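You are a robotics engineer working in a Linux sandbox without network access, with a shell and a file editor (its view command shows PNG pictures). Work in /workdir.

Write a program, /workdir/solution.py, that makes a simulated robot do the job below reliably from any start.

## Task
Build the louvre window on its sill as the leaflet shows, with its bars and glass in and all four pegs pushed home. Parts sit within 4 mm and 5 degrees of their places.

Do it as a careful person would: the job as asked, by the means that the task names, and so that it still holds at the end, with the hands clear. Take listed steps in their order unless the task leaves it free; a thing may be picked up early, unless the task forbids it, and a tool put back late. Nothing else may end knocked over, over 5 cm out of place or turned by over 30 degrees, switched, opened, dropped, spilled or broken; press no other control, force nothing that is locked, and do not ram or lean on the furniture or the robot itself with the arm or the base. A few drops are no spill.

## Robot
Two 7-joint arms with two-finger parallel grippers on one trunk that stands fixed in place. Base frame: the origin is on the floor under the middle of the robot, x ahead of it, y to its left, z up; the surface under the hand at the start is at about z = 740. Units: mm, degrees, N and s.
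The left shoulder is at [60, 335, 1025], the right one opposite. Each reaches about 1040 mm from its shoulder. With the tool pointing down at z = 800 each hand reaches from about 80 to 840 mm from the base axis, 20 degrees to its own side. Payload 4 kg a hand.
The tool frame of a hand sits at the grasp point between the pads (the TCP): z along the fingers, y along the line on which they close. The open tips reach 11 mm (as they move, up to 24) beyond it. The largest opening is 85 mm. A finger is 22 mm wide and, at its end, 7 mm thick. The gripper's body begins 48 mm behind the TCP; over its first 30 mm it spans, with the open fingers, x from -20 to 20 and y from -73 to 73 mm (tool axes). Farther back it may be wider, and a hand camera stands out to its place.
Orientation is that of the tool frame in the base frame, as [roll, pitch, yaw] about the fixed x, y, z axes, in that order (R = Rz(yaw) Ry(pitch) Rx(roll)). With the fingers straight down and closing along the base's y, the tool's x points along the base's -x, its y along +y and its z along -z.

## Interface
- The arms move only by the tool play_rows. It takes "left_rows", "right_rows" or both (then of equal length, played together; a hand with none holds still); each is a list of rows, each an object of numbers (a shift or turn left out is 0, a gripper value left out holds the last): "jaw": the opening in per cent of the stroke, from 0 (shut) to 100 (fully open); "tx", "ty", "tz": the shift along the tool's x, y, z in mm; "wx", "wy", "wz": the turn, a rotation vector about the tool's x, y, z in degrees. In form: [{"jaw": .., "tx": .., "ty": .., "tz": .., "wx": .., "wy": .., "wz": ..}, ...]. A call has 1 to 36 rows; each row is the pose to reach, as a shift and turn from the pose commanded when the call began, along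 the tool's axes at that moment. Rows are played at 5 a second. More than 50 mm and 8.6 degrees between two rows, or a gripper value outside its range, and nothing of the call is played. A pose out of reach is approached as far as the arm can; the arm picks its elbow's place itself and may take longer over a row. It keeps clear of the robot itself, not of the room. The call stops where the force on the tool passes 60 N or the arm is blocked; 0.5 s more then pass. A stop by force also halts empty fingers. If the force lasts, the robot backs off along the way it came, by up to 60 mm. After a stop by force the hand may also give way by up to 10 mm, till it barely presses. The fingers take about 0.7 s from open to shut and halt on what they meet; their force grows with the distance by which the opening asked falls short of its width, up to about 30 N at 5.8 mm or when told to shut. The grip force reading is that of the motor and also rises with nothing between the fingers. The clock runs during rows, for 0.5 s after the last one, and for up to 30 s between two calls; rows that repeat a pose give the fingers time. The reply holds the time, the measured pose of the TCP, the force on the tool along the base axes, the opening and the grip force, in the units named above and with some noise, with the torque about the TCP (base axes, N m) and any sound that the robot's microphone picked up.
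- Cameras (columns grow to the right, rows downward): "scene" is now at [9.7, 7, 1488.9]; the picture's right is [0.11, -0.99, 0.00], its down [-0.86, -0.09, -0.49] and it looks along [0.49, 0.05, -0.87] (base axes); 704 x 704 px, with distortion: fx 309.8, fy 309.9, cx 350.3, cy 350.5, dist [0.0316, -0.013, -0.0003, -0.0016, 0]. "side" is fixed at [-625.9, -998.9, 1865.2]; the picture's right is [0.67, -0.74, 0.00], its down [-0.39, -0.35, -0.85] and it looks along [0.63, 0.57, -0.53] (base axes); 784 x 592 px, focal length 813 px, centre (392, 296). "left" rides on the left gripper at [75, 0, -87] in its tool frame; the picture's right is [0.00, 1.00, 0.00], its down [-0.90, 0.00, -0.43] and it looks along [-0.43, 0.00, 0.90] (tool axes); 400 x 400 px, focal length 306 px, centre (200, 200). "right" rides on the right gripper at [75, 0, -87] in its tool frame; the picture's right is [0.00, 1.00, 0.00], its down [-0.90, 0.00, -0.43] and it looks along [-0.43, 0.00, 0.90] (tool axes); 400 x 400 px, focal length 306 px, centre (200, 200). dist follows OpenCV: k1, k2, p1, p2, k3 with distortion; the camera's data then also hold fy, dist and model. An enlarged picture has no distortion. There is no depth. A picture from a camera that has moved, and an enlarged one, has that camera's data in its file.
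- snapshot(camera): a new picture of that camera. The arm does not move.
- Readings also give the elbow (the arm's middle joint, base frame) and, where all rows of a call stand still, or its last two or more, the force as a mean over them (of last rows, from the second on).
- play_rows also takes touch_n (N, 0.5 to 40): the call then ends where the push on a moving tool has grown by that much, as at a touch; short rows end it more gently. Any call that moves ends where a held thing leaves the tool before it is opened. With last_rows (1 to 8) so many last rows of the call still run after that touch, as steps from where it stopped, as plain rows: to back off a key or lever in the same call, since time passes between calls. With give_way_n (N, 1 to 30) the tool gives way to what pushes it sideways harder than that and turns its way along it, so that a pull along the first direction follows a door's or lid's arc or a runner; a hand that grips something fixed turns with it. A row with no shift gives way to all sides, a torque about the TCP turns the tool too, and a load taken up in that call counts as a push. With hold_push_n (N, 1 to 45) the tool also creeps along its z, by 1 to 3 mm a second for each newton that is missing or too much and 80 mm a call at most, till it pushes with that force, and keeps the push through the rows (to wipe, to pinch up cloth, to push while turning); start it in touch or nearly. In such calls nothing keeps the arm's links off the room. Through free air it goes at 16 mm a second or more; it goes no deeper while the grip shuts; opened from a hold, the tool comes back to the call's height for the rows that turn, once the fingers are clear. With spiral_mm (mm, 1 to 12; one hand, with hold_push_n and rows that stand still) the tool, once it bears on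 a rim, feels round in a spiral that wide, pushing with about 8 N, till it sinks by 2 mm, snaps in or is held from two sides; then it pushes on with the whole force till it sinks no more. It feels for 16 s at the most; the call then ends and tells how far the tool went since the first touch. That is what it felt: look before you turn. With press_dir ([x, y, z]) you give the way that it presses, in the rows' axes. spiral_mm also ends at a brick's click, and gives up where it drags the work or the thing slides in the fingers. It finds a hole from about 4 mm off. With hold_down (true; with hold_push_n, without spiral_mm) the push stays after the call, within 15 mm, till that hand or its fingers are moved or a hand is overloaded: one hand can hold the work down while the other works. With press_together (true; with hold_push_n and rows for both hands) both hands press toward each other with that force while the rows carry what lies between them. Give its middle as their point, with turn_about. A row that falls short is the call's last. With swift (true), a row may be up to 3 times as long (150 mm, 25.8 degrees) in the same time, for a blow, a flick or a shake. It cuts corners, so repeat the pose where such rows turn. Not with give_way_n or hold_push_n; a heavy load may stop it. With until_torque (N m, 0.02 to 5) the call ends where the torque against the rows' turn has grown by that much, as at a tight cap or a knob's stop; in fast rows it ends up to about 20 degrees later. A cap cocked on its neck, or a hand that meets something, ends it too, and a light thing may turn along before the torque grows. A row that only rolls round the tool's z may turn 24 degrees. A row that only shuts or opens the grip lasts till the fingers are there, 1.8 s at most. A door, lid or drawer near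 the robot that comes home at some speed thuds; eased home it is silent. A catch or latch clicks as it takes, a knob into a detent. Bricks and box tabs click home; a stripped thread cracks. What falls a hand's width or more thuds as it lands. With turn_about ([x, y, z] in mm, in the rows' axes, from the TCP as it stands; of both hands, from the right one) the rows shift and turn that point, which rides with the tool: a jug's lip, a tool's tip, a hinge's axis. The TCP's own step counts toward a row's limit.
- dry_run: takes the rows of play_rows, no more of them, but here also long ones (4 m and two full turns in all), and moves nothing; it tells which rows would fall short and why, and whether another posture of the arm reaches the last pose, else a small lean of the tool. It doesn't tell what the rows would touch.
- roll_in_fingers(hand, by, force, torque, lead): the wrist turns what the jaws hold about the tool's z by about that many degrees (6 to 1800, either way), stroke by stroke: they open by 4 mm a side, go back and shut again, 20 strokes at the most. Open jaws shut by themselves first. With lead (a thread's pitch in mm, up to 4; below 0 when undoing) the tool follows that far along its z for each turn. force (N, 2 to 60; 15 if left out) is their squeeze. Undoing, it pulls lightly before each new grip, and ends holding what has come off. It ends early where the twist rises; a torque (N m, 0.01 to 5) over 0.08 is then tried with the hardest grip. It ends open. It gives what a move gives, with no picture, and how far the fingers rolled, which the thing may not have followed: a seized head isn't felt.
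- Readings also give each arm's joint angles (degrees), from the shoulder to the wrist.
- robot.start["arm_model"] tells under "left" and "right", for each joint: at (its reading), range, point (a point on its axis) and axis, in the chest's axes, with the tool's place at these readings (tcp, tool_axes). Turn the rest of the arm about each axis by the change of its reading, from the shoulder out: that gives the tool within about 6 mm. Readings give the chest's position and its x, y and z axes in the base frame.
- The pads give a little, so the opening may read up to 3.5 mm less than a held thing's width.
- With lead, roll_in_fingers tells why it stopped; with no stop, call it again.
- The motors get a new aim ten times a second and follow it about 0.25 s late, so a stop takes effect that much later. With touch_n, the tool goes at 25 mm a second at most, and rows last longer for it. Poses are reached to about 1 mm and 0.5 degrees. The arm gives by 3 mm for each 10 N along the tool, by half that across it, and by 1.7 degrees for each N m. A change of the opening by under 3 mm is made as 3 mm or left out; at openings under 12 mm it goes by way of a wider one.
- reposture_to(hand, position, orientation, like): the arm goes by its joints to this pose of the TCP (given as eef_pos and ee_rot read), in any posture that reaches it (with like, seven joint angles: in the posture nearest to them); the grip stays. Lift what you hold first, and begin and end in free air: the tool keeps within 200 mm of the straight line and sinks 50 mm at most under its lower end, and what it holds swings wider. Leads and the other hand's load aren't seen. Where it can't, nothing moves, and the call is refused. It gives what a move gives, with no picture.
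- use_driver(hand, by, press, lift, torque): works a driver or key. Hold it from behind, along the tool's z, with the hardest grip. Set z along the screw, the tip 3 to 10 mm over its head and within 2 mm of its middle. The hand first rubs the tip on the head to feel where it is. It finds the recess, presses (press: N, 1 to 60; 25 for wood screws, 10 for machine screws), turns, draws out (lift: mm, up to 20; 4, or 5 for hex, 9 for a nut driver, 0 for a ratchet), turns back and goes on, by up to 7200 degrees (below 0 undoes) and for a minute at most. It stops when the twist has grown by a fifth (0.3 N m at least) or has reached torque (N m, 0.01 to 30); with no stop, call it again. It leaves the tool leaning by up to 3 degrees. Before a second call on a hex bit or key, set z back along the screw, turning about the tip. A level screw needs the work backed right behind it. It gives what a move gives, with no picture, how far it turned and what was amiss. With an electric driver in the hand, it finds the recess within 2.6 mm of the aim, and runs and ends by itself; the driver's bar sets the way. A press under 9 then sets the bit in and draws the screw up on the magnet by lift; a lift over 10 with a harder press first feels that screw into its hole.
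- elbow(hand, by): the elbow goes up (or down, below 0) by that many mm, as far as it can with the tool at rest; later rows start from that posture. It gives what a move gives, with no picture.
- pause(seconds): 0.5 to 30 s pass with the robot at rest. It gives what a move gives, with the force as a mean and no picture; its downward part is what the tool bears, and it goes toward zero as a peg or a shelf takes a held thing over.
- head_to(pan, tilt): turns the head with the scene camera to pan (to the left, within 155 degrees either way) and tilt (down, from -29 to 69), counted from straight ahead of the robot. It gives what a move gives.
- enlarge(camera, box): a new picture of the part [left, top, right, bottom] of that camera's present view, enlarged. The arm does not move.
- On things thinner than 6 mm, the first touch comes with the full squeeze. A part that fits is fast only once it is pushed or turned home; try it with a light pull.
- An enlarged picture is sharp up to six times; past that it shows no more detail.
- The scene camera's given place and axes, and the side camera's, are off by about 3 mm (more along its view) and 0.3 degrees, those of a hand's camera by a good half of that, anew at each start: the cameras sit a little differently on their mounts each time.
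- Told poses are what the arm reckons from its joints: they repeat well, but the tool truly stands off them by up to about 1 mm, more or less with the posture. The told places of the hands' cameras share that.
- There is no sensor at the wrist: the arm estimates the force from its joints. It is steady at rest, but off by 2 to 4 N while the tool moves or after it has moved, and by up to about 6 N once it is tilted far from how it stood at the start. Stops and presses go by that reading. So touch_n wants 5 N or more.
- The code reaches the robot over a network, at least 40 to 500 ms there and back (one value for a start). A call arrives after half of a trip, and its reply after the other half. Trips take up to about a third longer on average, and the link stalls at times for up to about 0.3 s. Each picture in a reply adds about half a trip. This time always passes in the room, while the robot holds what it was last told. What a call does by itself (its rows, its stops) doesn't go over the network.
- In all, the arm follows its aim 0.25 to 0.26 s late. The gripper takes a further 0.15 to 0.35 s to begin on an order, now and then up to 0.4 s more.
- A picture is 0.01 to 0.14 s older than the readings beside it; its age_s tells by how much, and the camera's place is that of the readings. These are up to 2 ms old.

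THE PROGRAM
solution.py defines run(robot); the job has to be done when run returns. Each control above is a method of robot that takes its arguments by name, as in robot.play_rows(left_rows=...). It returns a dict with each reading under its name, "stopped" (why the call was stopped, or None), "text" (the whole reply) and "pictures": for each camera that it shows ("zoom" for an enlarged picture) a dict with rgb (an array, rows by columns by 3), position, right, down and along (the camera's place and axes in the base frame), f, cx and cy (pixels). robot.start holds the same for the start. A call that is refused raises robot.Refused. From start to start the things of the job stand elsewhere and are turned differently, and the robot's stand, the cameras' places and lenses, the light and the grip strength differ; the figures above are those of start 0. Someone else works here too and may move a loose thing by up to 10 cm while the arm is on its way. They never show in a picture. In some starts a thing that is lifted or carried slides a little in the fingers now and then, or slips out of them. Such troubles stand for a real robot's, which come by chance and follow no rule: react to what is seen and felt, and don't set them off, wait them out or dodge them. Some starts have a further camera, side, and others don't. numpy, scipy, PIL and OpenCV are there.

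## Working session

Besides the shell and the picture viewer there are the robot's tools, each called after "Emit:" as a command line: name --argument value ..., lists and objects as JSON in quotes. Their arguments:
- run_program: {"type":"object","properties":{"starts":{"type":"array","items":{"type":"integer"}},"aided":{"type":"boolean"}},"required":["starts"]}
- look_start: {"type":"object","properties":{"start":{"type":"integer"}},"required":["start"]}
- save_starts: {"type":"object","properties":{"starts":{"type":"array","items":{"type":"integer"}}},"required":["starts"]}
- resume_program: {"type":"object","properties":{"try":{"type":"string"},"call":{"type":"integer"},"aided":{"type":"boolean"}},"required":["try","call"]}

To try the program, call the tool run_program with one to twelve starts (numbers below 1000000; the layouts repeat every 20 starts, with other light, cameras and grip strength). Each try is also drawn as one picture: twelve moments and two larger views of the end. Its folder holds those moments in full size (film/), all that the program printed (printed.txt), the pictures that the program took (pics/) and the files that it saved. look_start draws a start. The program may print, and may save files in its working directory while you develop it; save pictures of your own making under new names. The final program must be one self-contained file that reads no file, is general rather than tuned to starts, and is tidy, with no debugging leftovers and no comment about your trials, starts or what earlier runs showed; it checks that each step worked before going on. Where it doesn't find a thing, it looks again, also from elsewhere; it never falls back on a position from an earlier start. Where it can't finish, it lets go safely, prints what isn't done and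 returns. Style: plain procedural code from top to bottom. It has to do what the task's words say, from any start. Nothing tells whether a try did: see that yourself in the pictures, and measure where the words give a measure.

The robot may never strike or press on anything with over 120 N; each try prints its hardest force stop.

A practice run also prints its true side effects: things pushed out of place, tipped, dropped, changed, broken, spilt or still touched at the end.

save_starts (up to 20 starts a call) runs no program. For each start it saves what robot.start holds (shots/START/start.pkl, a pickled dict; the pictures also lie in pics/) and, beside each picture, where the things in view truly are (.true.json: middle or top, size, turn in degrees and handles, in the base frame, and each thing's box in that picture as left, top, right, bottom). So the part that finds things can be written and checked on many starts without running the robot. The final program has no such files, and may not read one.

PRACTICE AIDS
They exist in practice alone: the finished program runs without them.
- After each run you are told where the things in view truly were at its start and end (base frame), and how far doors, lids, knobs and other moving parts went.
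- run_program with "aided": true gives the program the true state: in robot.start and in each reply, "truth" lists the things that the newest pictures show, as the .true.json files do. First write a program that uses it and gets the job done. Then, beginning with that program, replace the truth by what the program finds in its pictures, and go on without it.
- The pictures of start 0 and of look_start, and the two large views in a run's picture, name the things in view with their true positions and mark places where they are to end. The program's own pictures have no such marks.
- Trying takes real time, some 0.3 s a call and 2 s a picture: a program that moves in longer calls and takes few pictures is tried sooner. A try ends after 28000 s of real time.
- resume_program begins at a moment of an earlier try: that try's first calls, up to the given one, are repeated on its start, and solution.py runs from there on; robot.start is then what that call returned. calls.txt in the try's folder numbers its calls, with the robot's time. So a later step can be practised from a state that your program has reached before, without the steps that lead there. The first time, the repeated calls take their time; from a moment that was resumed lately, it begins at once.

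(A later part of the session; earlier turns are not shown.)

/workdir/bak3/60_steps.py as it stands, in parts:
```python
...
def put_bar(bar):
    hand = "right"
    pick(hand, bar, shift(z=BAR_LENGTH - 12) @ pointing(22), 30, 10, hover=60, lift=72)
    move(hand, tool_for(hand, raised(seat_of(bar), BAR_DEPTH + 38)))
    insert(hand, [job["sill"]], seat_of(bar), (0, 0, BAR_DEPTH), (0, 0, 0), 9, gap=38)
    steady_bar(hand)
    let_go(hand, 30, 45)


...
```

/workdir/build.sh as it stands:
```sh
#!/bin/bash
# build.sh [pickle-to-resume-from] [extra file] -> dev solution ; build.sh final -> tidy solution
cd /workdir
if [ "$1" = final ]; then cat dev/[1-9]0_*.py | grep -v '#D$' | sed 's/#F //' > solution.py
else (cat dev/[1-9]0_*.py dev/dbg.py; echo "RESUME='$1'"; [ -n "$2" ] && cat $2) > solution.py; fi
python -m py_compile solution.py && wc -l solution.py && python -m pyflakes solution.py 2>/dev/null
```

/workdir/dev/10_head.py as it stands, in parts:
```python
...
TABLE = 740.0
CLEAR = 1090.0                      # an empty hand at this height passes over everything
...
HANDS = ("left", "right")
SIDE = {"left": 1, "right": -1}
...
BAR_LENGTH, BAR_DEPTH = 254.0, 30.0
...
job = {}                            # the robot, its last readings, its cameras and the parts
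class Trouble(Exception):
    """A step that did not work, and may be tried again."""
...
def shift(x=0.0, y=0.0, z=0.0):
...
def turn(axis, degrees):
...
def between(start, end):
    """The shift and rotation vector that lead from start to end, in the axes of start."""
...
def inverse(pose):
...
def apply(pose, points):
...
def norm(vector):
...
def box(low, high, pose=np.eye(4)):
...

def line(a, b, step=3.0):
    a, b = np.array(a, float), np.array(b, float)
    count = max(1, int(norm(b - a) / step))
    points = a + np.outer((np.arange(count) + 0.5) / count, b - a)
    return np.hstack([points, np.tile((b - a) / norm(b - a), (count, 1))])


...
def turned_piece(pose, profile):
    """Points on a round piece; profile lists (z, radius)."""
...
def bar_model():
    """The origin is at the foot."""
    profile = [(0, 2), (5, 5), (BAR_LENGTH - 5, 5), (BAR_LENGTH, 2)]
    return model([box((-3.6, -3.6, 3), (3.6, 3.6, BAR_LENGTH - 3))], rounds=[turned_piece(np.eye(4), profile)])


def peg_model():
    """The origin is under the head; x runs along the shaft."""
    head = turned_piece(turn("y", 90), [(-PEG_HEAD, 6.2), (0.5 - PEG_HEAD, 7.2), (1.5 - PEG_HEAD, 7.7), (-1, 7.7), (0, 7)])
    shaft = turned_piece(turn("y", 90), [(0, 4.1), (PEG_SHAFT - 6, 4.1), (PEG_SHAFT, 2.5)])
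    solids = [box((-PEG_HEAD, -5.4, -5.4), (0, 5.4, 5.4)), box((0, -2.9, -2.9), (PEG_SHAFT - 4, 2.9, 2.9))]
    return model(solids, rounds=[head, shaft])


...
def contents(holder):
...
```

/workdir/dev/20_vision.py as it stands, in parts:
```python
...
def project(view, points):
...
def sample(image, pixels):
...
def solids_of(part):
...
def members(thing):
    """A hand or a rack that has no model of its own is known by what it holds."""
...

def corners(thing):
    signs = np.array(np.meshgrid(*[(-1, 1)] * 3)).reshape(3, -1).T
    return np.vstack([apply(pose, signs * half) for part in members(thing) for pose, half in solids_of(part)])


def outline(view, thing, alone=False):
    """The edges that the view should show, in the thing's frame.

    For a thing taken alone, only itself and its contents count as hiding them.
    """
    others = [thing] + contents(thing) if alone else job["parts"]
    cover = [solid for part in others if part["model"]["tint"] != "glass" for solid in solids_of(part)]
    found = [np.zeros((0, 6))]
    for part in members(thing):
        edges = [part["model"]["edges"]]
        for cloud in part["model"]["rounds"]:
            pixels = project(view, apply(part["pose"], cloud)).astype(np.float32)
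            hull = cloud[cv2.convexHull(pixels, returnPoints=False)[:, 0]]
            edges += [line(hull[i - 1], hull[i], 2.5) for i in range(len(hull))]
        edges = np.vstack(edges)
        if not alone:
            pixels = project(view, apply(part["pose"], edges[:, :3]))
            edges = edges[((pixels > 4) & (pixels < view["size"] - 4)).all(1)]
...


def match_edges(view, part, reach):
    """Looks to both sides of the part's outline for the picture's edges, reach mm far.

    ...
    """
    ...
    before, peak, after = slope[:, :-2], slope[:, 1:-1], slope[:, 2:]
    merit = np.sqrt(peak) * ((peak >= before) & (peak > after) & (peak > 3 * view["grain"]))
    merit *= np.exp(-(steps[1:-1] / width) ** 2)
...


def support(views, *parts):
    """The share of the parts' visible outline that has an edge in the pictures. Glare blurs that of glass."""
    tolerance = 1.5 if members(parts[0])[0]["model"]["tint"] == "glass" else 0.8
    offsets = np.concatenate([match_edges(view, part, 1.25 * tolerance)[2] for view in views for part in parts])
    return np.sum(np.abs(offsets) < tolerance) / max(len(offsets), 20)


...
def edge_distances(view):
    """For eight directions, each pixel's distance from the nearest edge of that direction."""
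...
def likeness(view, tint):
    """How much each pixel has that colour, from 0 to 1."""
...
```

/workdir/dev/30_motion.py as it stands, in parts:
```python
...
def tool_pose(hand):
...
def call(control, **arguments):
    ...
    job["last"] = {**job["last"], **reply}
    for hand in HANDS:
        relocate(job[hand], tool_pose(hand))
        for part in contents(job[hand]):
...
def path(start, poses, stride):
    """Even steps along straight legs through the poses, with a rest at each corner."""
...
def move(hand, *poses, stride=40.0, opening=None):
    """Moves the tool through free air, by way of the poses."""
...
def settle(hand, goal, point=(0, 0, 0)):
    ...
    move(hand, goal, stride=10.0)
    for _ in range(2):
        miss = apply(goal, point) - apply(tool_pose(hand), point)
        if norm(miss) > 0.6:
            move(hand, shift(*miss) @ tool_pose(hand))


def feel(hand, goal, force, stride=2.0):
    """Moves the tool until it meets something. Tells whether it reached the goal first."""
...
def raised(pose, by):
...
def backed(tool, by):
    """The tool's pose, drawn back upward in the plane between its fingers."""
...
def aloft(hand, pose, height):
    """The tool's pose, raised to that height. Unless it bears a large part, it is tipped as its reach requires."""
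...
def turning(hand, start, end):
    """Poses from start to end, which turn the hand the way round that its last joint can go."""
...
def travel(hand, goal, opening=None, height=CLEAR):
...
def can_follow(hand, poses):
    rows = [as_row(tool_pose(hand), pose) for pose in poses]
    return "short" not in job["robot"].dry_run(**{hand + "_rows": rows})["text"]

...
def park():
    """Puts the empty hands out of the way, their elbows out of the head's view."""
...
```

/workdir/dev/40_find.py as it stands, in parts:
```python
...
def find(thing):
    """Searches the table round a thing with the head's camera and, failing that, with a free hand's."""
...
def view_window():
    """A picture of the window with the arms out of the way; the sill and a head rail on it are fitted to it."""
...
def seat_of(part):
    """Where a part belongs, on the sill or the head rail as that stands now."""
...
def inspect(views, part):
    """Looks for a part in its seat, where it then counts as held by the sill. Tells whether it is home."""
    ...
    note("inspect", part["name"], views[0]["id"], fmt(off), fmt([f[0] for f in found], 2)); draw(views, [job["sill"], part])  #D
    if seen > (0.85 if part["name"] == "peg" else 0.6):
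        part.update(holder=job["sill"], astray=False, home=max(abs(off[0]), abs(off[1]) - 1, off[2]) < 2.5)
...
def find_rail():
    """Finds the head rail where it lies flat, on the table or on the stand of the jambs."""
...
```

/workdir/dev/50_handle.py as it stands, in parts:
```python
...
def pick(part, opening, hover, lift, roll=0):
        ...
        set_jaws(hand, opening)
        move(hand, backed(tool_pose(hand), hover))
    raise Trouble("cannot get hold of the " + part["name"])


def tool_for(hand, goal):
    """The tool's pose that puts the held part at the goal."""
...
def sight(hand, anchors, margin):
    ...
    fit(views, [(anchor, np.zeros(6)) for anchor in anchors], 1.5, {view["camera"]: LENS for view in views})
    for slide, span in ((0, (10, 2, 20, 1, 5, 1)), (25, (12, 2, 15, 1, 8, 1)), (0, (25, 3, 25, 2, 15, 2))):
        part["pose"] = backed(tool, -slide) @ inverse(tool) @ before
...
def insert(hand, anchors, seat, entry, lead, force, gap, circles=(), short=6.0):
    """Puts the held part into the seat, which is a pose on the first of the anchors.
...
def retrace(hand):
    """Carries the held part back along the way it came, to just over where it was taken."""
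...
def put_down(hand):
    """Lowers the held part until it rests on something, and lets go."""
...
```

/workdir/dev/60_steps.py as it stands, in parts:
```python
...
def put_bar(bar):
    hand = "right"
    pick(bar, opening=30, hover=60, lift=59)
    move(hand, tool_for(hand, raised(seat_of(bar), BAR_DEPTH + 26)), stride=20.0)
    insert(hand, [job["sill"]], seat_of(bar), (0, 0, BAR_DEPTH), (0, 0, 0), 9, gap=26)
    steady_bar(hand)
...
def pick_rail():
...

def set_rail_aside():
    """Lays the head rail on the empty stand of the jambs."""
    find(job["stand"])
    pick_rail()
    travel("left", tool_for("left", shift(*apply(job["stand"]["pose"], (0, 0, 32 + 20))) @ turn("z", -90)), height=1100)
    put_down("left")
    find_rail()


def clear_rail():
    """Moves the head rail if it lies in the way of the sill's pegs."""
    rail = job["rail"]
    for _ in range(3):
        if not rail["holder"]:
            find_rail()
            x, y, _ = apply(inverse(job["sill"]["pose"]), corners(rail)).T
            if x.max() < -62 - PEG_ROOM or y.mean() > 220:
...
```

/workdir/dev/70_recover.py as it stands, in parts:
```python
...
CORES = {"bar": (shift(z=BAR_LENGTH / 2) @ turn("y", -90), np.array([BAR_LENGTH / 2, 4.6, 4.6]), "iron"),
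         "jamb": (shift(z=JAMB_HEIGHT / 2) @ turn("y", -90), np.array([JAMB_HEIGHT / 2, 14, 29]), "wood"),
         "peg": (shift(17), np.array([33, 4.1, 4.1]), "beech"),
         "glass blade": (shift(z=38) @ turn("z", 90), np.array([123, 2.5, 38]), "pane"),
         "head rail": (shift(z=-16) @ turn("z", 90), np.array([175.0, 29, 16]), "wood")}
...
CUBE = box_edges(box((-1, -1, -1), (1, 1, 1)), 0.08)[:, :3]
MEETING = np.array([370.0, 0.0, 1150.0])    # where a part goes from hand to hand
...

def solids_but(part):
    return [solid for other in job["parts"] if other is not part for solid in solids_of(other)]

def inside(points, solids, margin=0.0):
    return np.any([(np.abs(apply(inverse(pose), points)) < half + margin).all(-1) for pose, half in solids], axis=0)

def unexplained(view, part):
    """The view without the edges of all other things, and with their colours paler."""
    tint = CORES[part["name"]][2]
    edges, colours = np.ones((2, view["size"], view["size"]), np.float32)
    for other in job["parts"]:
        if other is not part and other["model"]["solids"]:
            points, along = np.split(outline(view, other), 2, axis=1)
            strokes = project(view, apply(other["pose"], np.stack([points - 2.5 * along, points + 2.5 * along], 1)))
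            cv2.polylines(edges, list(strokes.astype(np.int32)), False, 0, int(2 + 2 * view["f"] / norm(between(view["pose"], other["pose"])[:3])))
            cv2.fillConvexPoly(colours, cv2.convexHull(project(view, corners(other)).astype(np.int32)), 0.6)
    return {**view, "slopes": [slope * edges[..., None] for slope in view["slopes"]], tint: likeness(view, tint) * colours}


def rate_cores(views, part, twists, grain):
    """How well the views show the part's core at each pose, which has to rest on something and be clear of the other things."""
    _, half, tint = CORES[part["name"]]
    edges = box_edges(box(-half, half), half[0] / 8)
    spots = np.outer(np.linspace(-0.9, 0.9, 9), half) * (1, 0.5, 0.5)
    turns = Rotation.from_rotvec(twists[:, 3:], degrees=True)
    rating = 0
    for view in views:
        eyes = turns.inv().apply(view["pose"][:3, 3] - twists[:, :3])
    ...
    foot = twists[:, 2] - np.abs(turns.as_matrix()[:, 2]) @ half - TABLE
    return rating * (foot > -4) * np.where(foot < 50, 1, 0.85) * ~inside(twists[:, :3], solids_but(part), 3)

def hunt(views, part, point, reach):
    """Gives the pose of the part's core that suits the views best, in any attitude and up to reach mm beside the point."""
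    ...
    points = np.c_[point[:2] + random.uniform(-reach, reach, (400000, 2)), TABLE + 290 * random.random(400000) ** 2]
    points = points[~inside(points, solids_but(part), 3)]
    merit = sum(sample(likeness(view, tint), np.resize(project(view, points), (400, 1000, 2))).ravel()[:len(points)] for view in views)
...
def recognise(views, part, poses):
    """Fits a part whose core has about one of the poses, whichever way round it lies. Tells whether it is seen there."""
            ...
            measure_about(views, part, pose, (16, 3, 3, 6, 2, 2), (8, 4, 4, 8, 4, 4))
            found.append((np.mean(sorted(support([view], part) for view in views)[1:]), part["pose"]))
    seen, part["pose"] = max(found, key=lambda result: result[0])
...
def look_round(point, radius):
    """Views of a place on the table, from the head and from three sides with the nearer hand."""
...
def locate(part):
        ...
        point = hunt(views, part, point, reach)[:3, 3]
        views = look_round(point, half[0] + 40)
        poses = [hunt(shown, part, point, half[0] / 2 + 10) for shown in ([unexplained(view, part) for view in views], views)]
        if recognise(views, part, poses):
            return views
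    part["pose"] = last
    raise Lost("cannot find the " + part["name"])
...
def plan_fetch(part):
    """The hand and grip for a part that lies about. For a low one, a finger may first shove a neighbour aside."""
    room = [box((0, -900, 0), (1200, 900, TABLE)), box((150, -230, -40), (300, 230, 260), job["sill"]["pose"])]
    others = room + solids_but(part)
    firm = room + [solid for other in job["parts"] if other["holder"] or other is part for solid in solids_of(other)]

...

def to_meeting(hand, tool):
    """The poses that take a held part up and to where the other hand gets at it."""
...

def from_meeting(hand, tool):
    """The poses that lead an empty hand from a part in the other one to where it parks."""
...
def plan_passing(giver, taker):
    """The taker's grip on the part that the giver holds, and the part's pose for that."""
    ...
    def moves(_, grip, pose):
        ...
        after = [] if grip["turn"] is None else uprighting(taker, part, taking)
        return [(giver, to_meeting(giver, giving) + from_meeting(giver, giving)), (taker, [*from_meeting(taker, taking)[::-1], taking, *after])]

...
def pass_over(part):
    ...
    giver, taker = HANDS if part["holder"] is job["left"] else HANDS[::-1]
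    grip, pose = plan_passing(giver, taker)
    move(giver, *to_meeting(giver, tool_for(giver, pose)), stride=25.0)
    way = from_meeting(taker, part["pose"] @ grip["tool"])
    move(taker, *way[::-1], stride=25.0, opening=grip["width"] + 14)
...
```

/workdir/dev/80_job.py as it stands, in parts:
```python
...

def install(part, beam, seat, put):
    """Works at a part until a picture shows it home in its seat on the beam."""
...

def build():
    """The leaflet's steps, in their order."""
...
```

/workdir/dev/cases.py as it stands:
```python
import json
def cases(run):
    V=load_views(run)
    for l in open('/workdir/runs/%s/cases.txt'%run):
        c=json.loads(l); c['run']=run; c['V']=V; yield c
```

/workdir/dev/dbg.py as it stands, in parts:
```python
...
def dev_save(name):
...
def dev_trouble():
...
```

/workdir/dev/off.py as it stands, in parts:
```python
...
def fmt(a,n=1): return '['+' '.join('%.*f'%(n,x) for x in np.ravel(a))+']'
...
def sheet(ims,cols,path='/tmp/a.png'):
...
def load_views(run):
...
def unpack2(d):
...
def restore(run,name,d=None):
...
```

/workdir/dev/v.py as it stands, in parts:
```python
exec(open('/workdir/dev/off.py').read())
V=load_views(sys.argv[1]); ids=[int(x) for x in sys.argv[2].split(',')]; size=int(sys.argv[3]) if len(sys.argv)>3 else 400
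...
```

View /tmp/a.png

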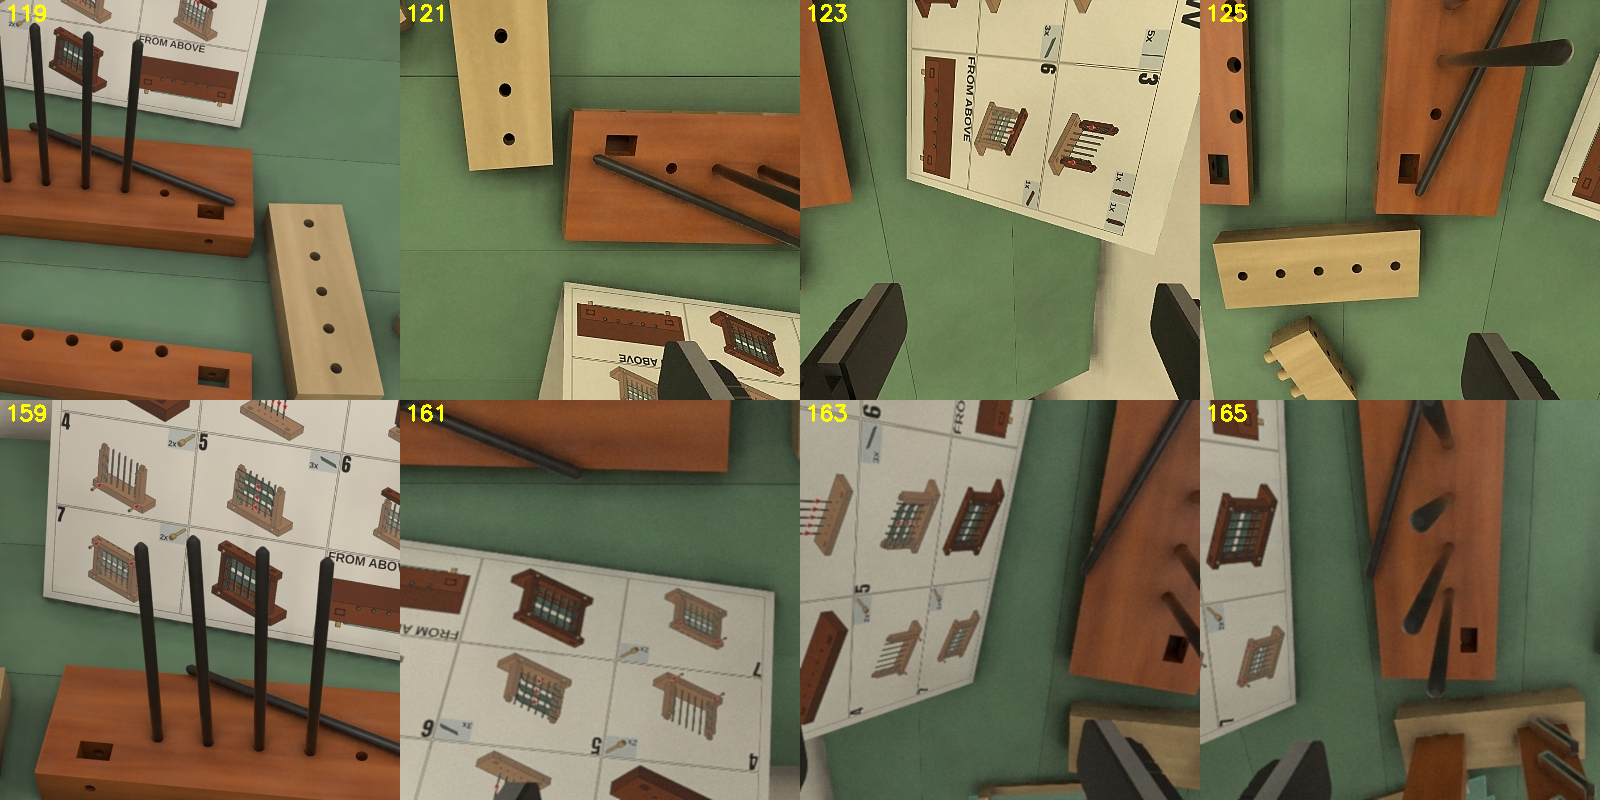

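```bash
cd /workdir; cat > dev/t25.py <<'EOF'
exec(open('/workdir/dev/off.py').read())
V=load_views('043_start67'); restore('043_start67','bar5_1'); part=job['bars'][4]
vs=[unpack2(V[i]) for i in (119,121,123,125)]; us=[unexplained(v,part) for v in vs]
P=hunt(us,part,np.array([605,10,785.]),20); recognise(vs,part,[P]); P=part['pose']@CORES['bar'][0]
tw=np.array([between(np.eye(4),P@turn('x',a)) for a in range(0,90,15)])
for g in (12,6,3,1.5): print(g,[fmt(rate_cores([u],part,tw,g),2) for u in us])
ims=[cv2.cvtColor(cv2.resize((u['iron']*255).astype(np.uint8),(400,400)),cv2.COLOR_GRAY2BGR) for u in us]
ims+=[cv2.cvtColor(cv2.resize(((edge_distances(u).min(0)==0)*255).astype(np.uint8),(400,400),interpolation=cv2.INTER_AREA),cv2.COLOR_GRAY2BGR) for u in us]
for v in vs:
    px=project(v,apply(P,np.outer(np.linspace(-110,110,7),(1,0,0))))[None]
    print(fmt(sample(v['tints'],px)-job[v['camera']]['table'],2), fmt(sample(v['light'],px)[...,1]/np.median(v['light'][...,1]),2))
sheet(ims,4)
EOF
python dev/t25.py
```

```text
hunt [119, 121, 123, 125] [603.6 -2.5 783.1][75.79 2.55 67.91] 0.25
recognise [605.0 2.3 784.1][76.12 0.28 68.36] [0.89 0.89] [0.82 0.91 0.00 0.94]
12 ['[0.50 0.50 0.50 0.51 0.53 0.53]', '[0.49 0.52 0.49 0.48 0.47 0.47]', '[0.00 0.00 0.00 0.00 0.00 0.00]', '[0.30 0.29 0.28 0.28 0.28 0.30]']
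6 ['[0.44 0.43 0.43 0.44 0.49 0.48]', '[0.46 0.50 0.44 0.42 0.41 0.42]', '[0.00 0.00 0.00 0.00 0.00 0.00]', '[0.29 0.26 0.25 0.24 0.25 0.27]']
3 ['[0.35 0.33 0.33 0.35 0.43 0.41]', '[0.42 0.46 0.36 0.32 0.31 0.34]', '[0.00 0.00 0.00 0.00 0.00 0.00]', '[0.27 0.22 0.20 0.18 0.19 0.24]']
1.5 ['[0.23 0.20 0.20 0.25 0.38 0.33]', '[0.36 0.41 0.25 0.18 0.19 0.24]', '[0.00 0.00 0.00 0.00 0.00 0.00]', '[0.25 0.17 0.14 0.11 0.14 0.20]']
[0.22 0.18 0.23 0.18 0.24 0.19 0.44 -0.03 0.25 0.15 0.27 0.14 0.27 0.04] [0.37 0.40 0.38 0.12 0.22 0.21 0.13]
[0.21 0.20 0.22 0.19 0.21 0.19 0.24 0.13 0.23 0.14 0.27 0.12 0.23 0.12] [0.49 0.48 0.37 0.26 0.22 0.19 0.21]
[0.65 -0.14 0.67 -0.16 0.67 -0.16 0.70 -0.12 0.68 -0.12 0.67 -0.18 0.67 -0.18] [0.55 0.55 0.54 0.45 0.45 0.48 0.48]
[0.24 0.18 0.24 0.19 0.23 0.20 0.34 -0.03 0.25 0.15 0.70 -0.22 -0.00 0.00] [0.42 0.46 0.46 0.21 0.28 0.41 0.85]
```

View /tmp/a.png

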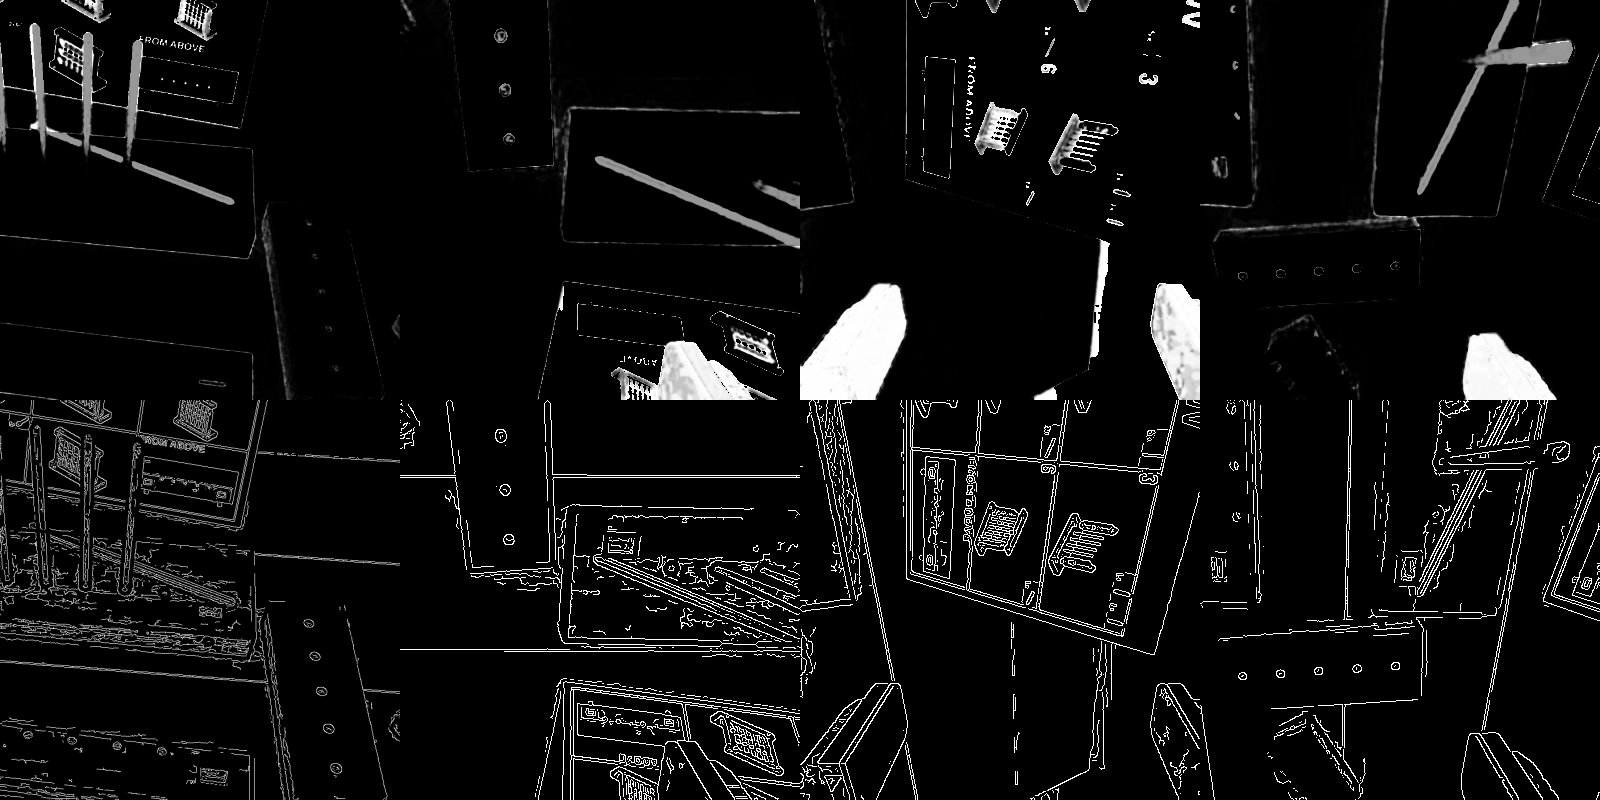

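```bash
cd /workdir; cat dev/t20.py; head -c 600 runs/039_start42/cases.txt; grep -E "plan|TROUBLE|SAVE|offered|seize|recognise" runs/043_start68/log.txt | awk '$1+0>=229 && $1+0<=410' | cut -c1-150 | awk 'NR<14 || NR%6==0'
```

```text
exec(open('/workdir/dev/off.py').read()); exec(open('/workdir/dev/cases.py').read())
ims=[]; LOG=[]
def note(*a): LOG.append(' '.join(map(str,a)))
for r in map(int,sys.argv[1].split(',')):
    for c in cases('039_start%d'%r):
        t=c['truth']
        if t['centre'][2]<700 or (len(sys.argv)>2 and c['name'] not in sys.argv[2]): continue
        restore(c['run'],'drop%d'%c['n']); part=job['parts'][c['part']]; part['holder']=None
        views=[unpack2(c['V'][i]) for i in c['views']]; t0=time.time(); LOG.clear()
        seen=recognise(views,part,hunt(views,part,250,0))
        err=(part['pose']@CORES[part['name']][0])[:3,3]-t['centre']
        print(r,c['n'],'%-11s'%c['name'],'BAD' if norm(err)>8 else 'ok ',fmt(err),'tilt',t['tilt'],LOG[0].split()[-1],LOG[1].split(']',1)[1],'%.0fs'%(time.time()-t0),flush=True)
        cv2.imwrite('/tmp/c_%d_%d.png'%(r,c['n']),np.hstack([overlay(v,[part],500) for v in views]))
{"n": 1, "part": 7, "name": "bar", "ref": 56, "now": 68, "views": [69, 71, 73], "truth": {"name": "burglar bar", "centre": [548.0, 143.0, 785.0], "size": [10.0, 10.0, 254.0], "yaw": -2.0, "tilt": 90, "foot_top_z": [778.0, 792.0]}}
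{"n": 2, "part": 10, "name": "bar", "ref": 123, "now": 139, "views": [140, 142, 144], "truth": {"name": "burglar bar", "centre": [549.0, -45.0, 877.0], "size": [10.0, 10.0, 254.0], "yaw": -94.0, "tilt": 2, "foot_top_z": [750.0, 1004.0]}}
{"n": 3, "part": 12, "name": "jamb", "ref": 164, "now": 176, "views": [177, 179, 181], "truth": {"name": "right jamb", "centre": [4229 TROUBLE the head rail slipped out of the fingers
229 ==== SAVE trouble229 call 229
234 ==== SAVE peg1_1 call 234
249 recognise [381.7 102.7 769.4][-89.73 -0.16 -94.27] [0.77 0.77 0.96 0.96 0.96 0.96 0.77 0.77] [0.98 0.96 0.95 0.94]
250 plan right 109 False 0 32.0 [378.3 57.9 793.6][179.73 0.16 85.73] 1
255 seize [0.5 -0.6 0.1 -0.2 0.0 0.0]
257 plan left 10 True  58 [365.6 7.2 1155.3][-142.72 33.51 165.78] 1
259 plan left 167 False  58.0 [376.0 2.3 1159.5][151.42 -25.62 -10.82] 2
261 plan left 169 False  58.0 [384.0 0.8 1163.3][-151.42 25.62 169.18] 3
263 plan left 169 False  58.0 [352.7 6.7 1144.7][145.45 -34.24 -8.94] 4
265 plan left 171 False  58.0 [345.4 7.9 1139.6][-145.45 34.24 171.06] 5
267 plan left 173 False  58.0 [399.9 -2.3 1171.1][151.42 -25.62 -10.82] 6
269 plan left 174 False  58.0 [330.7 10.2 1129.5][145.45 -34.24 -8.94] 7
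279 plan left 180 False  58.0 [340.6 15.7 1157.9][-142.62 17.38 174.44] 12
291 plan left 185 False  58.0 [419.8 0.7 1193.9][-151.42 25.62 169.18] 18
303 plan left 188 False  58.0 [426.1 -4.3 1158.0][-136.52 18.52 -174.63] 24
315 plan left 204 False  32.0 [372.6 21.2 1164.2][129.45 -67.25 -36.69] 30
327 plan left 205 False  32.0 [375.9 24.7 1105.7][-99.93 -83.65 -172.54] 36
339 plan left 206 False  32.0 [366.1 23.3 1154.3][103.75 37.26 18.54] 42
363 offered [1.2 -0.8 1.1 -0.1 0.1 -0.0] [0.98 0.94] [-81.9, 31.0, -131.1, 123.8, -2.1, 27.2, 154.4]
383 ==== SAVE peg1_2 call 383
403 seize [0.0 0.2 -0.8 -0.2 -0.2 0.2]
```

```bash
cd /workdir; mkdir -p bak4; cp dev/[1-9]0_*.py bak4/; cat > /tmp/e.py <<'EOF'
import sys; sys.path.insert(0,'/workdir'); from sub import *
# A
sub('60_steps.py','''hover=60, lift=59)
    move(hand, tool_for(hand, raised(seat_of(bar), BAR_DEPTH + 26)), stride=20.0)
    insert(hand, [job["sill"]], seat_of(bar), (0, 0, BAR_DEPTH), (0, 0, 0), 9, gap=26)''','''hover=60, lift=72)
    move(hand, tool_for(hand, raised(seat_of(bar), BAR_DEPTH + 39)))
    insert(hand, [job["sill"]], seat_of(bar), (0, 0, BAR_DEPTH), (0, 0, 0), 9, gap=39)''')
sub('50_handle.py','''(25, (12, 2, 15, 1, 8, 1)), (0, (25, 3, 25, 2, 15, 2))):''','''(25, (12, 2, 15, 1, 8, 1)), (0, (25, 3, 25, 2, 15, 2)), (20, (12, 4, 15, 12, 12, 2))):''')
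# B
sub('20_vision.py','def match_edges(view, part, reach):','def match_edges(view, part, reach, contrast=3):')
sub('20_vision.py','(peak > 3 * view["grain"])','(peak > contrast * view["grain"])')
sub('20_vision.py','''Glare blurs that of glass."""
    tolerance = 1.5 if members(parts[0])[0]["model"]["tint"] == "glass" else 0.8
    offsets = np.concatenate([match_edges(view, part, 1.25 * tolerance)[2]''','''That of glass is bright, and blurred by glare."""
    tolerance, contrast = (1.5, 6) if members(parts[0])[0]["model"]["tint"] == "glass" else (0.8, 3)
    offsets = np.concatenate([match_edges(view, part, 1.25 * tolerance, contrast)[2]''')
sub('40_find.py','''(0.85 if part["name"] == "peg" else 0.6)''','''(0.85 if part["name"] in ("peg", "glass blade") else 0.6)''')
sub('50_handle.py','''        move(hand, backed(tool_pose(hand), hover))
    raise Trouble''','''        move(hand, backed(tool_pose(hand), hover))
    part.update(holder=None, astray=True)
    raise Trouble''')
# C
sub('10_head.py','rounds=[turned_piece(np.eye(4), profile)])','rounds=[turned_piece(np.eye(4), profile)], tint="iron")')
sub('10_head.py','rounds=[head, shaft])','rounds=[head, shaft], tint="beech")')
sub('10_head.py','''def line(a, b, step=3.0):''','''def box_corners(solid):
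    return apply(solid[0], list(itertools.product((-1, 1), repeat=3)) * solid[1])


def line(a, b, step=3.0):''')
between('20_vision.py','def corners(thing):','def outline','''def corners(thing):
    return np.vstack([box_corners(solid) for part in members(thing) for solid in solids_of(part)])


''')
between('70_recover.py','def solids_but(part):','def inside','''def furniture():
    """The table, and the leaflet that stands behind the sill."""
    return [box((0, -900, 0), (1200, 900, TABLE)), box((150, -230, -40), (300, 230, 260), job["sill"]["pose"])]


def solids_but(part):
    return furniture() + [solid for other in job["parts"] if other is not part for solid in solids_of(other)]


''')
between('70_recover.py','def unexplained','def rate_cores','''def unexplained(view, part):
    """The view without the hands and the edges of all other things, and paler where those have the part's colour."""
    def hull(points):
        return cv2.convexHull(project(view, points).astype(np.int32))

    tint = CORES[part["name"]][2]
    edges, colours = np.ones((2, view["size"], view["size"]), np.float32)
    for other in job["parts"]:
        if other is not part and other["model"]["solids"]:
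            points, along = np.split(outline(view, other), 2, axis=1)
            strokes = project(view, apply(other["pose"], np.stack([points - 2.5 * along, points + 2.5 * along], 1)))
            cv2.polylines(edges, list(strokes.astype(np.int32)), False, 0, int(2 + 2 * view["f"] / norm(between(view["pose"], other["pose"])[:3])))
            if other["model"]["tint"] == part["model"]["tint"]:
                cv2.fillConvexPoly(colours, hull(corners(other)), 0.6)
    for points in map(box_corners, view["arms"]):
        if apply(inverse(view["pose"]), points)[:, 2].min() > 0:
            cv2.fillConvexPoly(colours, hull(points), 0)
    return {**view, "slopes": [slope * edges[..., None] for slope in view["slopes"]], tint: likeness(view, tint) * colours}


''')
sub('70_recover.py','~inside(twists[:, :3], solids_but(part), 3)','~inside(twists[:, :3], solids_but(part), 1)')
sub('70_recover.py','~inside(points, solids_but(part), 3)]','~inside(points, solids_but(part), 1)]')
sub('70_recover.py','''        views = look_round(point, half[0] + 40)
        poses = [hunt(shown, part, point, half[0] / 2 + 10) for shown in ([unexplained(view, part) for view in views], views)]
        if recognise(views, part, poses):
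            return views
''','''        for _ in range(2):
            views = look_round(point, half[0] + 40)
            poses = [hunt(shown, part, point, half[0] / 2 + 10) for shown in ([unexplained(view, part) for view in views], views)]
            if recognise(views, part, poses):
                return views
            point = (part["pose"] @ core)[:3, 3]
''')
sub('70_recover.py','''    room = [box((0, -900, 0), (1200, 900, TABLE)), box((150, -230, -40), (300, 230, 260), job["sill"]["pose"])]
    others = room + solids_but(part)
    firm = room + [''','''    others = solids_but(part)
    firm = furniture() + [''')
# D
between('70_recover.py','def to_meeting','def from_meeting','')
sub('70_recover.py','(giver, to_meeting(giver, giving) + from_meeting(giver, giving)), (taker,','(giver, turning(giver, tool_pose(giver), giving) + from_meeting(giver, giving)),\n                (taker,')
sub('70_recover.py','''    grip, pose = plan_passing(giver, taker)
    move(giver, *to_meeting(giver, tool_for(giver, pose)), stride=25.0)
''','''    aside = shift(*MEETING + (50, 250 * SIDE[giver], 0) - (part["pose"] @ CORES[part["name"]][0])[:3, 3])
    move(giver, raised(tool_pose(giver), max(CLEAR - 50 - corners(part)[:, 2].min(), 0)), aside @ tool_pose(giver), stride=25.0)
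    grip, pose = plan_passing(giver, taker)
    move(giver, *turning(giver, tool_pose(giver), tool_for(giver, pose)), stride=25.0)
''')
sub('30_motion.py','''    return "short" not in job["robot"].dry_run(**{hand + "_rows": rows})["text"]''','''    text = job["robot"].dry_run(**{hand + "_rows": rows})["text"]
    if "short" in text: note("DRY", hand, len(rows), text[:300].replace("\\n", " "))  #D
    return "short" not in text''')
# E
sub('60_steps.py','''    find(job["stand"])
    pick_rail()''','''    if not job["rail"]["holder"]:
        find(job["stand"])
        pick_rail()''')
between('80_job.py','def install','def build','''def attempt(step, *arguments):
    """Does a step. Tells whether it went without trouble."""
    try:
        step(*arguments)
    except (Trouble, job["robot"].Refused) as trouble:
        note("TROUBLE", trouble); dev_trouble()  #D
        print("Trouble: %s." % trouble)
        return False
    return True


def withdraw():
    """Takes the hands away from the window after a trouble."""
    park()
    for hand in HANDS:
        if contents(job[hand]):
            retrace(hand)


def review(part):
    """Looks at the window, and for the part in its seat if it has been let go."""
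    views = view_window()
    if part["holder"] is job["sill"] or (part["astray"] and not part["holder"]):
        inspect(views, part)


def install(part, beam, seat, put):
    """Works at a part until a picture shows it home in its seat on the beam."""
    if any(p["home"] and p["name"] == part["name"] and p["beam"] is beam and norm(p["seat"][:3, 3] - seat[:3, 3]) < 1 for p in job["parts"]): return  #D
    part.update(beam=beam, seat=seat)
    for _ in range(14):
        dev_save("%s%d_%d" % (part["name"], sum(p["home"] and p["name"] == part["name"] for p in job["parts"]) + 1, _))  #D
        stray = next((other for other in (job["rail"], part) if other["astray"]), None)
        if not (attempt(recover, stray) if stray else attempt(put, part)):
            attempt(withdraw)
        if not attempt(review, part):
            review(part)
        if part["home"]:
            return
    raise Trouble("the %s does not go home" % part["name"])


''')
between('80_job.py','    for hand in HANDS:\n        for step in',None,'''    for hand, step in itertools.product(HANDS, (retrace, put_down)):
        if contents(job[hand]):
            attempt(step, hand)
    attempt(park)
''')
EOF
python /tmp/e.py && ./build.sh
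cat > dev/t20.py <<'EOF'
exec(open('/workdir/dev/off.py').read()); exec(open('/workdir/dev/cases.py').read())
ims=[]; LOG=[]
def note(*a): LOG.append(' '.join(map(str,a)))
def fresh():
    job['rail']['model']=RAIL; job['random']=np.random.default_rng(0)
    for b in job['bars']: b['model']=bar_model()
    for b in job['pegs']: b['model']=peg_model()
def go(tag,views,part,true,point):
    t0=time.time(); LOG.clear(); half=CORES[part['name']][1]; part['holder']=None
    p=hunt([unexplained(v,part) for v in views],part,point,220)[:3,3]; e1=p-true
    seen=recognise(views,part,[hunt(s,part,p,half[0]/2+10) for s in([unexplained(v,part) for v in views],views)])
    err=(part['pose']@CORES[part['name']][0])[:3,3]-true
    print(tag,'%-11s'%part['name'],'BAD' if norm(err)>8 else 'ok ',seen,fmt(e1,0),fmt(err),LOG[0].split()[-1],LOG[-1].split(']',3)[3],'%.0fs'%(time.time()-t0),flush=True)
for r in map(int,sys.argv[1].split(',')):
    if r==67:
        V=load_views('043_start67'); restore('043_start67','bar5_1'); fresh()
        for ids in((119,121,123,125),(135,137,139,141)): go(67,[unpack2(V[i]) for i in ids],job['bars'][4],np.array([605,2,784.]),np.array([540,-150,780.]))
        continue
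    for c in cases('039_start%d'%r):
        t=c['truth']
        if t['centre'][2]<700 or (len(sys.argv)>2 and c['name'] not in sys.argv[2]): continue
        restore(c['run'],'drop%d'%c['n']); fresh()
        go((r,c['n']),[unpack2(c['V'][i]) for i in c['views']],job['parts'][c['part']],np.array(t['centre']),np.array(t['centre'])+(40,-60,0))
EOF
(python dev/t20.py 67,42,48 > /tmp/o1 2>&1 &) ; python dev/t20.py 44,54 > /tmp/o2 2>&1; sleep 60; cat /tmp/o1 /tmp/o2
```

```text
1827 solution.py
67 bar         ok  True [-1 -5 -2] [-0.0 0.3 0.3] 0.36  [0.84 0.91 0.00 0.91] 34s
67 bar         ok  True [-2 -5 -2] [-0.0 0.3 0.3] 0.36  [0.98 0.87 0.00 0.91] 31s
(42, 1) bar         ok  True [2 3 -3] [1.0 0.2 -0.7] 0.64  [0.97 0.90 0.82] 26s
(42, 2) bar         ok  True [3 0 16] [0.4 -0.1 3.9] 0.35  [0.98 0.56 0.83] 28s
(42, 3) jamb        ok  True [3 -7 -1] [2.0 -7.2 -0.3] 0.36  [0.86 0.77 0.79] 43s
(42, 4) peg         ok  True [2 -1 2] [-0.5 -1.2 2.1] 0.64  [0.79 1.00 0.95] 34s
(42, 6) peg         ok  True [-0 -1 -1] [0.2 -1.0 0.6] 0.64  [1.00 1.00 1.00] 28s
(42, 8) glass blade BAD True [5 -18 -13] [4.1 -18.5 -12.3] 0.46  [1.00 0.96 0.73] 40s
(42, 9) glass blade ok  True [-1 -1 1] [-0.1 -0.6 -0.2] 0.60  [1.00 1.00 1.00] 40s
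(42, 10) head rail   BAD True [83 50 128] [87.5 16.0 129.8] 0.28  [0.95 0.55 0.67] 34s
(48, 1) bar         ok  True [2 1 -2] [1.3 -0.4 -0.0] 0.73  [0.94 0.84 0.78] 34s
(48, 2) bar         ok  True [0 -3 -1] [-0.5 -0.7 0.3] 0.77  [0.98 0.97 0.96] 33s
(48, 3) jamb        ok  True [-6 2 1] [-5.6 2.4 -0.1] 0.65  [0.93 0.77 0.85] 36s
(48, 4) peg         ok  True [-0 -1 -0] [-0.8 -0.8 1.2] 0.65  [0.85 1.00 1.00] 29s
(48, 6) peg         ok  True [2 -2 -2] [0.0 -1.1 0.3] 0.44  [0.94 1.00 0.97] 28s
(48, 7) peg         ok  True [1 0 2] [0.2 -0.6 0.7] 0.71  [0.91 0.99 0.96] 25s
(48, 8) glass blade ok  True [1 2 -5] [0.6 -0.3 -1.2] 0.46  [1.00 0.80 0.98] 32s
(44, 1) bar         ok  True [1 2 14] [1.0 0.8 -0.1] 0.33  [0.99 0.38 0.86] 29s
(44, 2) bar         BAD False [83 -2 8] [136.3 -6.3 -26.9] 0.36  [0.61 0.00 0.72] 29s
(44, 3) jamb        ok  True [-1 -6 -2] [-2.3 -5.9 -1.0] 0.36  [0.91 0.77 0.77] 32s
(44, 4) peg         BAD True [-28 2 10] [-21.2 -22.8 4.0] 0.28  [0.88 0.88 0.92] 29s
(44, 6) peg         ok  True [-0 -0 3] [-0.7 0.3 0.2] 0.59  [0.93 0.97 0.96] 33s
(44, 8) glass blade ok  True [4 -54 -14] [-0.9 1.0 0.5] 0.50  [0.94 1.00 0.99] 42s
(44, 9) head rail   ok  True [-1 1 -0] [-0.9 0.4 0.1] 0.68  [0.91 0.87 0.93] 31s
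(54, 1) bar         ok  True [4 3 -3] [1.0 -0.4 -1.6] 0.73  [1.00 0.76 0.83] 33s
(54, 2) bar         BAD False [119 -106 64] [116.8 -102.9 70.0] 0.45  [0.60 0.34 0.69] 33s
(54, 3) jamb        ok  True [2 -11 -2] [0.7 -7.2 -1.2] 0.33  [0.92 0.77 0.80] 41s
(54, 4) peg         BAD True [50 48 -15] [51.1 51.8 -16.9] 0.52  [0.63 0.90 0.97] 32s
(54, 6) peg         ok  True [-0 0 4] [-0.9 -0.4 0.7] 0.64  [0.93 1.00 1.00] 36s
(54, 8) glass blade ok  True [2 0 -1] [0.4 -0.5 0.4] 0.47  [1.00 0.98 0.95] 38s
(54, 9) glass blade ok  True [-1 -1 1] [-0.7 -1.1 0.3] 0.83  [1.00 0.97 1.00] 34s
(54, 10) head rail   ok  True [0 -1 -0] [-0.4 -0.6 -0.4] 0.69  [1.00 0.94 0.94] 32s
```

```bash
cd /workdir; cat > /tmp/v2.py <<'EOF'
exec(open('/workdir/dev/off.py').read()); exec(open('/workdir/dev/cases.py').read())
ims=[]
for r,n in((54,2),(44,2),(42,10),(42,8)):
    for c in cases('039_start%d'%r):
        if c['n']==n:
            print(r,n,c['truth']); restore(c['run'],'drop%d'%n)
            for i in c['views']:
                v=unpack2(c['V'][i]); k=330/v['size']; im=cv2.resize(v['rgb'][...,::-1],(330,330)); u=project(v,c['truth']['centre'])*k
                cv2.circle(im,(int(u[0]),int(u[1])),6,(0,255,255),1); ims.append(im)
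sheet(ims,6)
EOF
python /tmp/v2.py
```

```text
54 2 {'name': 'burglar bar', 'centre': [434.0, 62.0, 745.0], 'size': [10.0, 10.0, 254.0], 'yaw': -180.0, 'tilt': 90, 'foot_top_z': [739.0, 751.0]}
44 2 {'name': 'burglar bar', 'centre': [569.0, -31.0, 877.0], 'size': [10.0, 10.0, 254.0], 'yaw': -80.0, 'tilt': 2, 'foot_top_z': [750.0, 1004.0]}
42 10 {'name': 'head rail', 'centre': [340.0, 6.0, 776.0], 'size': [350.0, 58.0, 32.0], 'yaw': -91.0, 'tilt': 161, 'foot_top_z': [740.0, 812.0]}
42 8 {'name': 'glass blade', 'centre': [637.0, 459.0, 801.0], 'size': [246.0, 5.0, 76.0], 'yaw': 13.0, 'tilt': 34, 'foot_top_z': [768.0, 834.0]}
```

View /tmp/a.png

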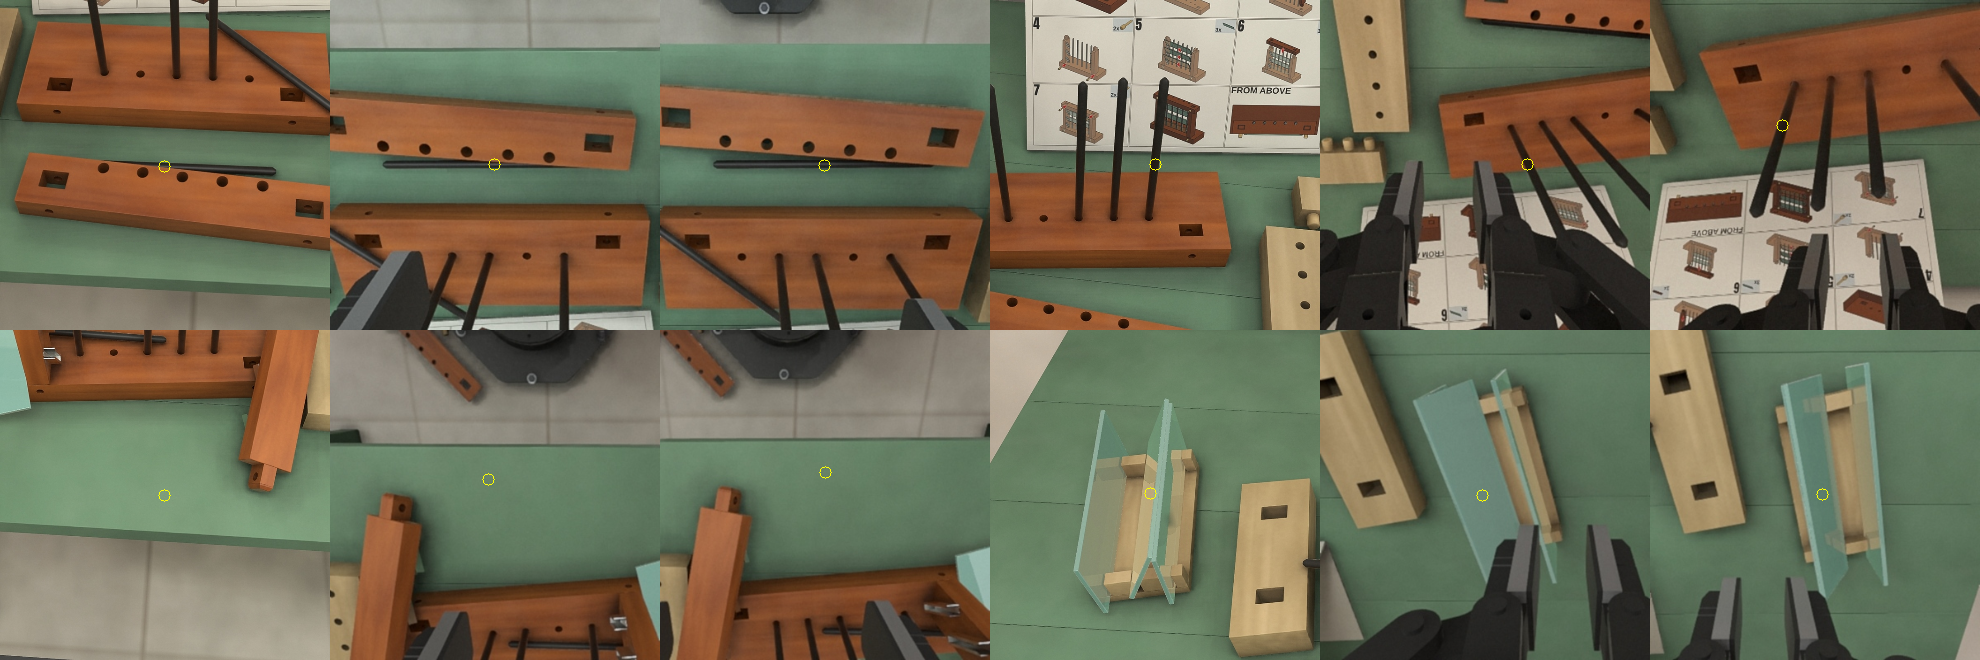

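```bash
cd /workdir; cat > /tmp/e.py <<'EOF'
import sys; sys.path.insert(0,'/workdir'); from sub import *
sub('70_recover.py','''            found.append((np.mean(sorted(support([view], part) for view in views)[1:]), part["pose"]))''','''            free = ~inside(apply(part["pose"] @ core, 0.7 * half * CUBE), solids_but(part))
            found.append((free.mean() * np.mean(sorted(support([view], part) for view in views)[1:]), part["pose"]))''')
between('60_steps.py','def set_rail_aside','def clear_rail','''def set_rail_aside():
    """Lays the head rail on the empty stand of the jambs. From the table it is carried low, round the window."""
    hand, rail, stand = "left", job["rail"], job["stand"]
    height = 1100 if rail["holder"] else 870
    if not rail["holder"]:
        find(stand)
        pick_rail()
        ahead, along = job["sill"]["pose"][:3, :2].T
        start = aloft(hand, tool_pose(hand), height)
        move(hand, start, shift(*along * (along @ (stand["pose"] - rail["pose"])[:3, 3]) - 20 * ahead) @ start, stride=25.0)
    travel(hand, tool_for(hand, shift(*apply(stand["pose"], (0, 0, 32 + 20))) @ turn("z", -90)), height=height)
    put_down(hand)
    find_rail()


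''')
EOF
python /tmp/e.py && ./build.sh
```

```text
1833 solution.py
```

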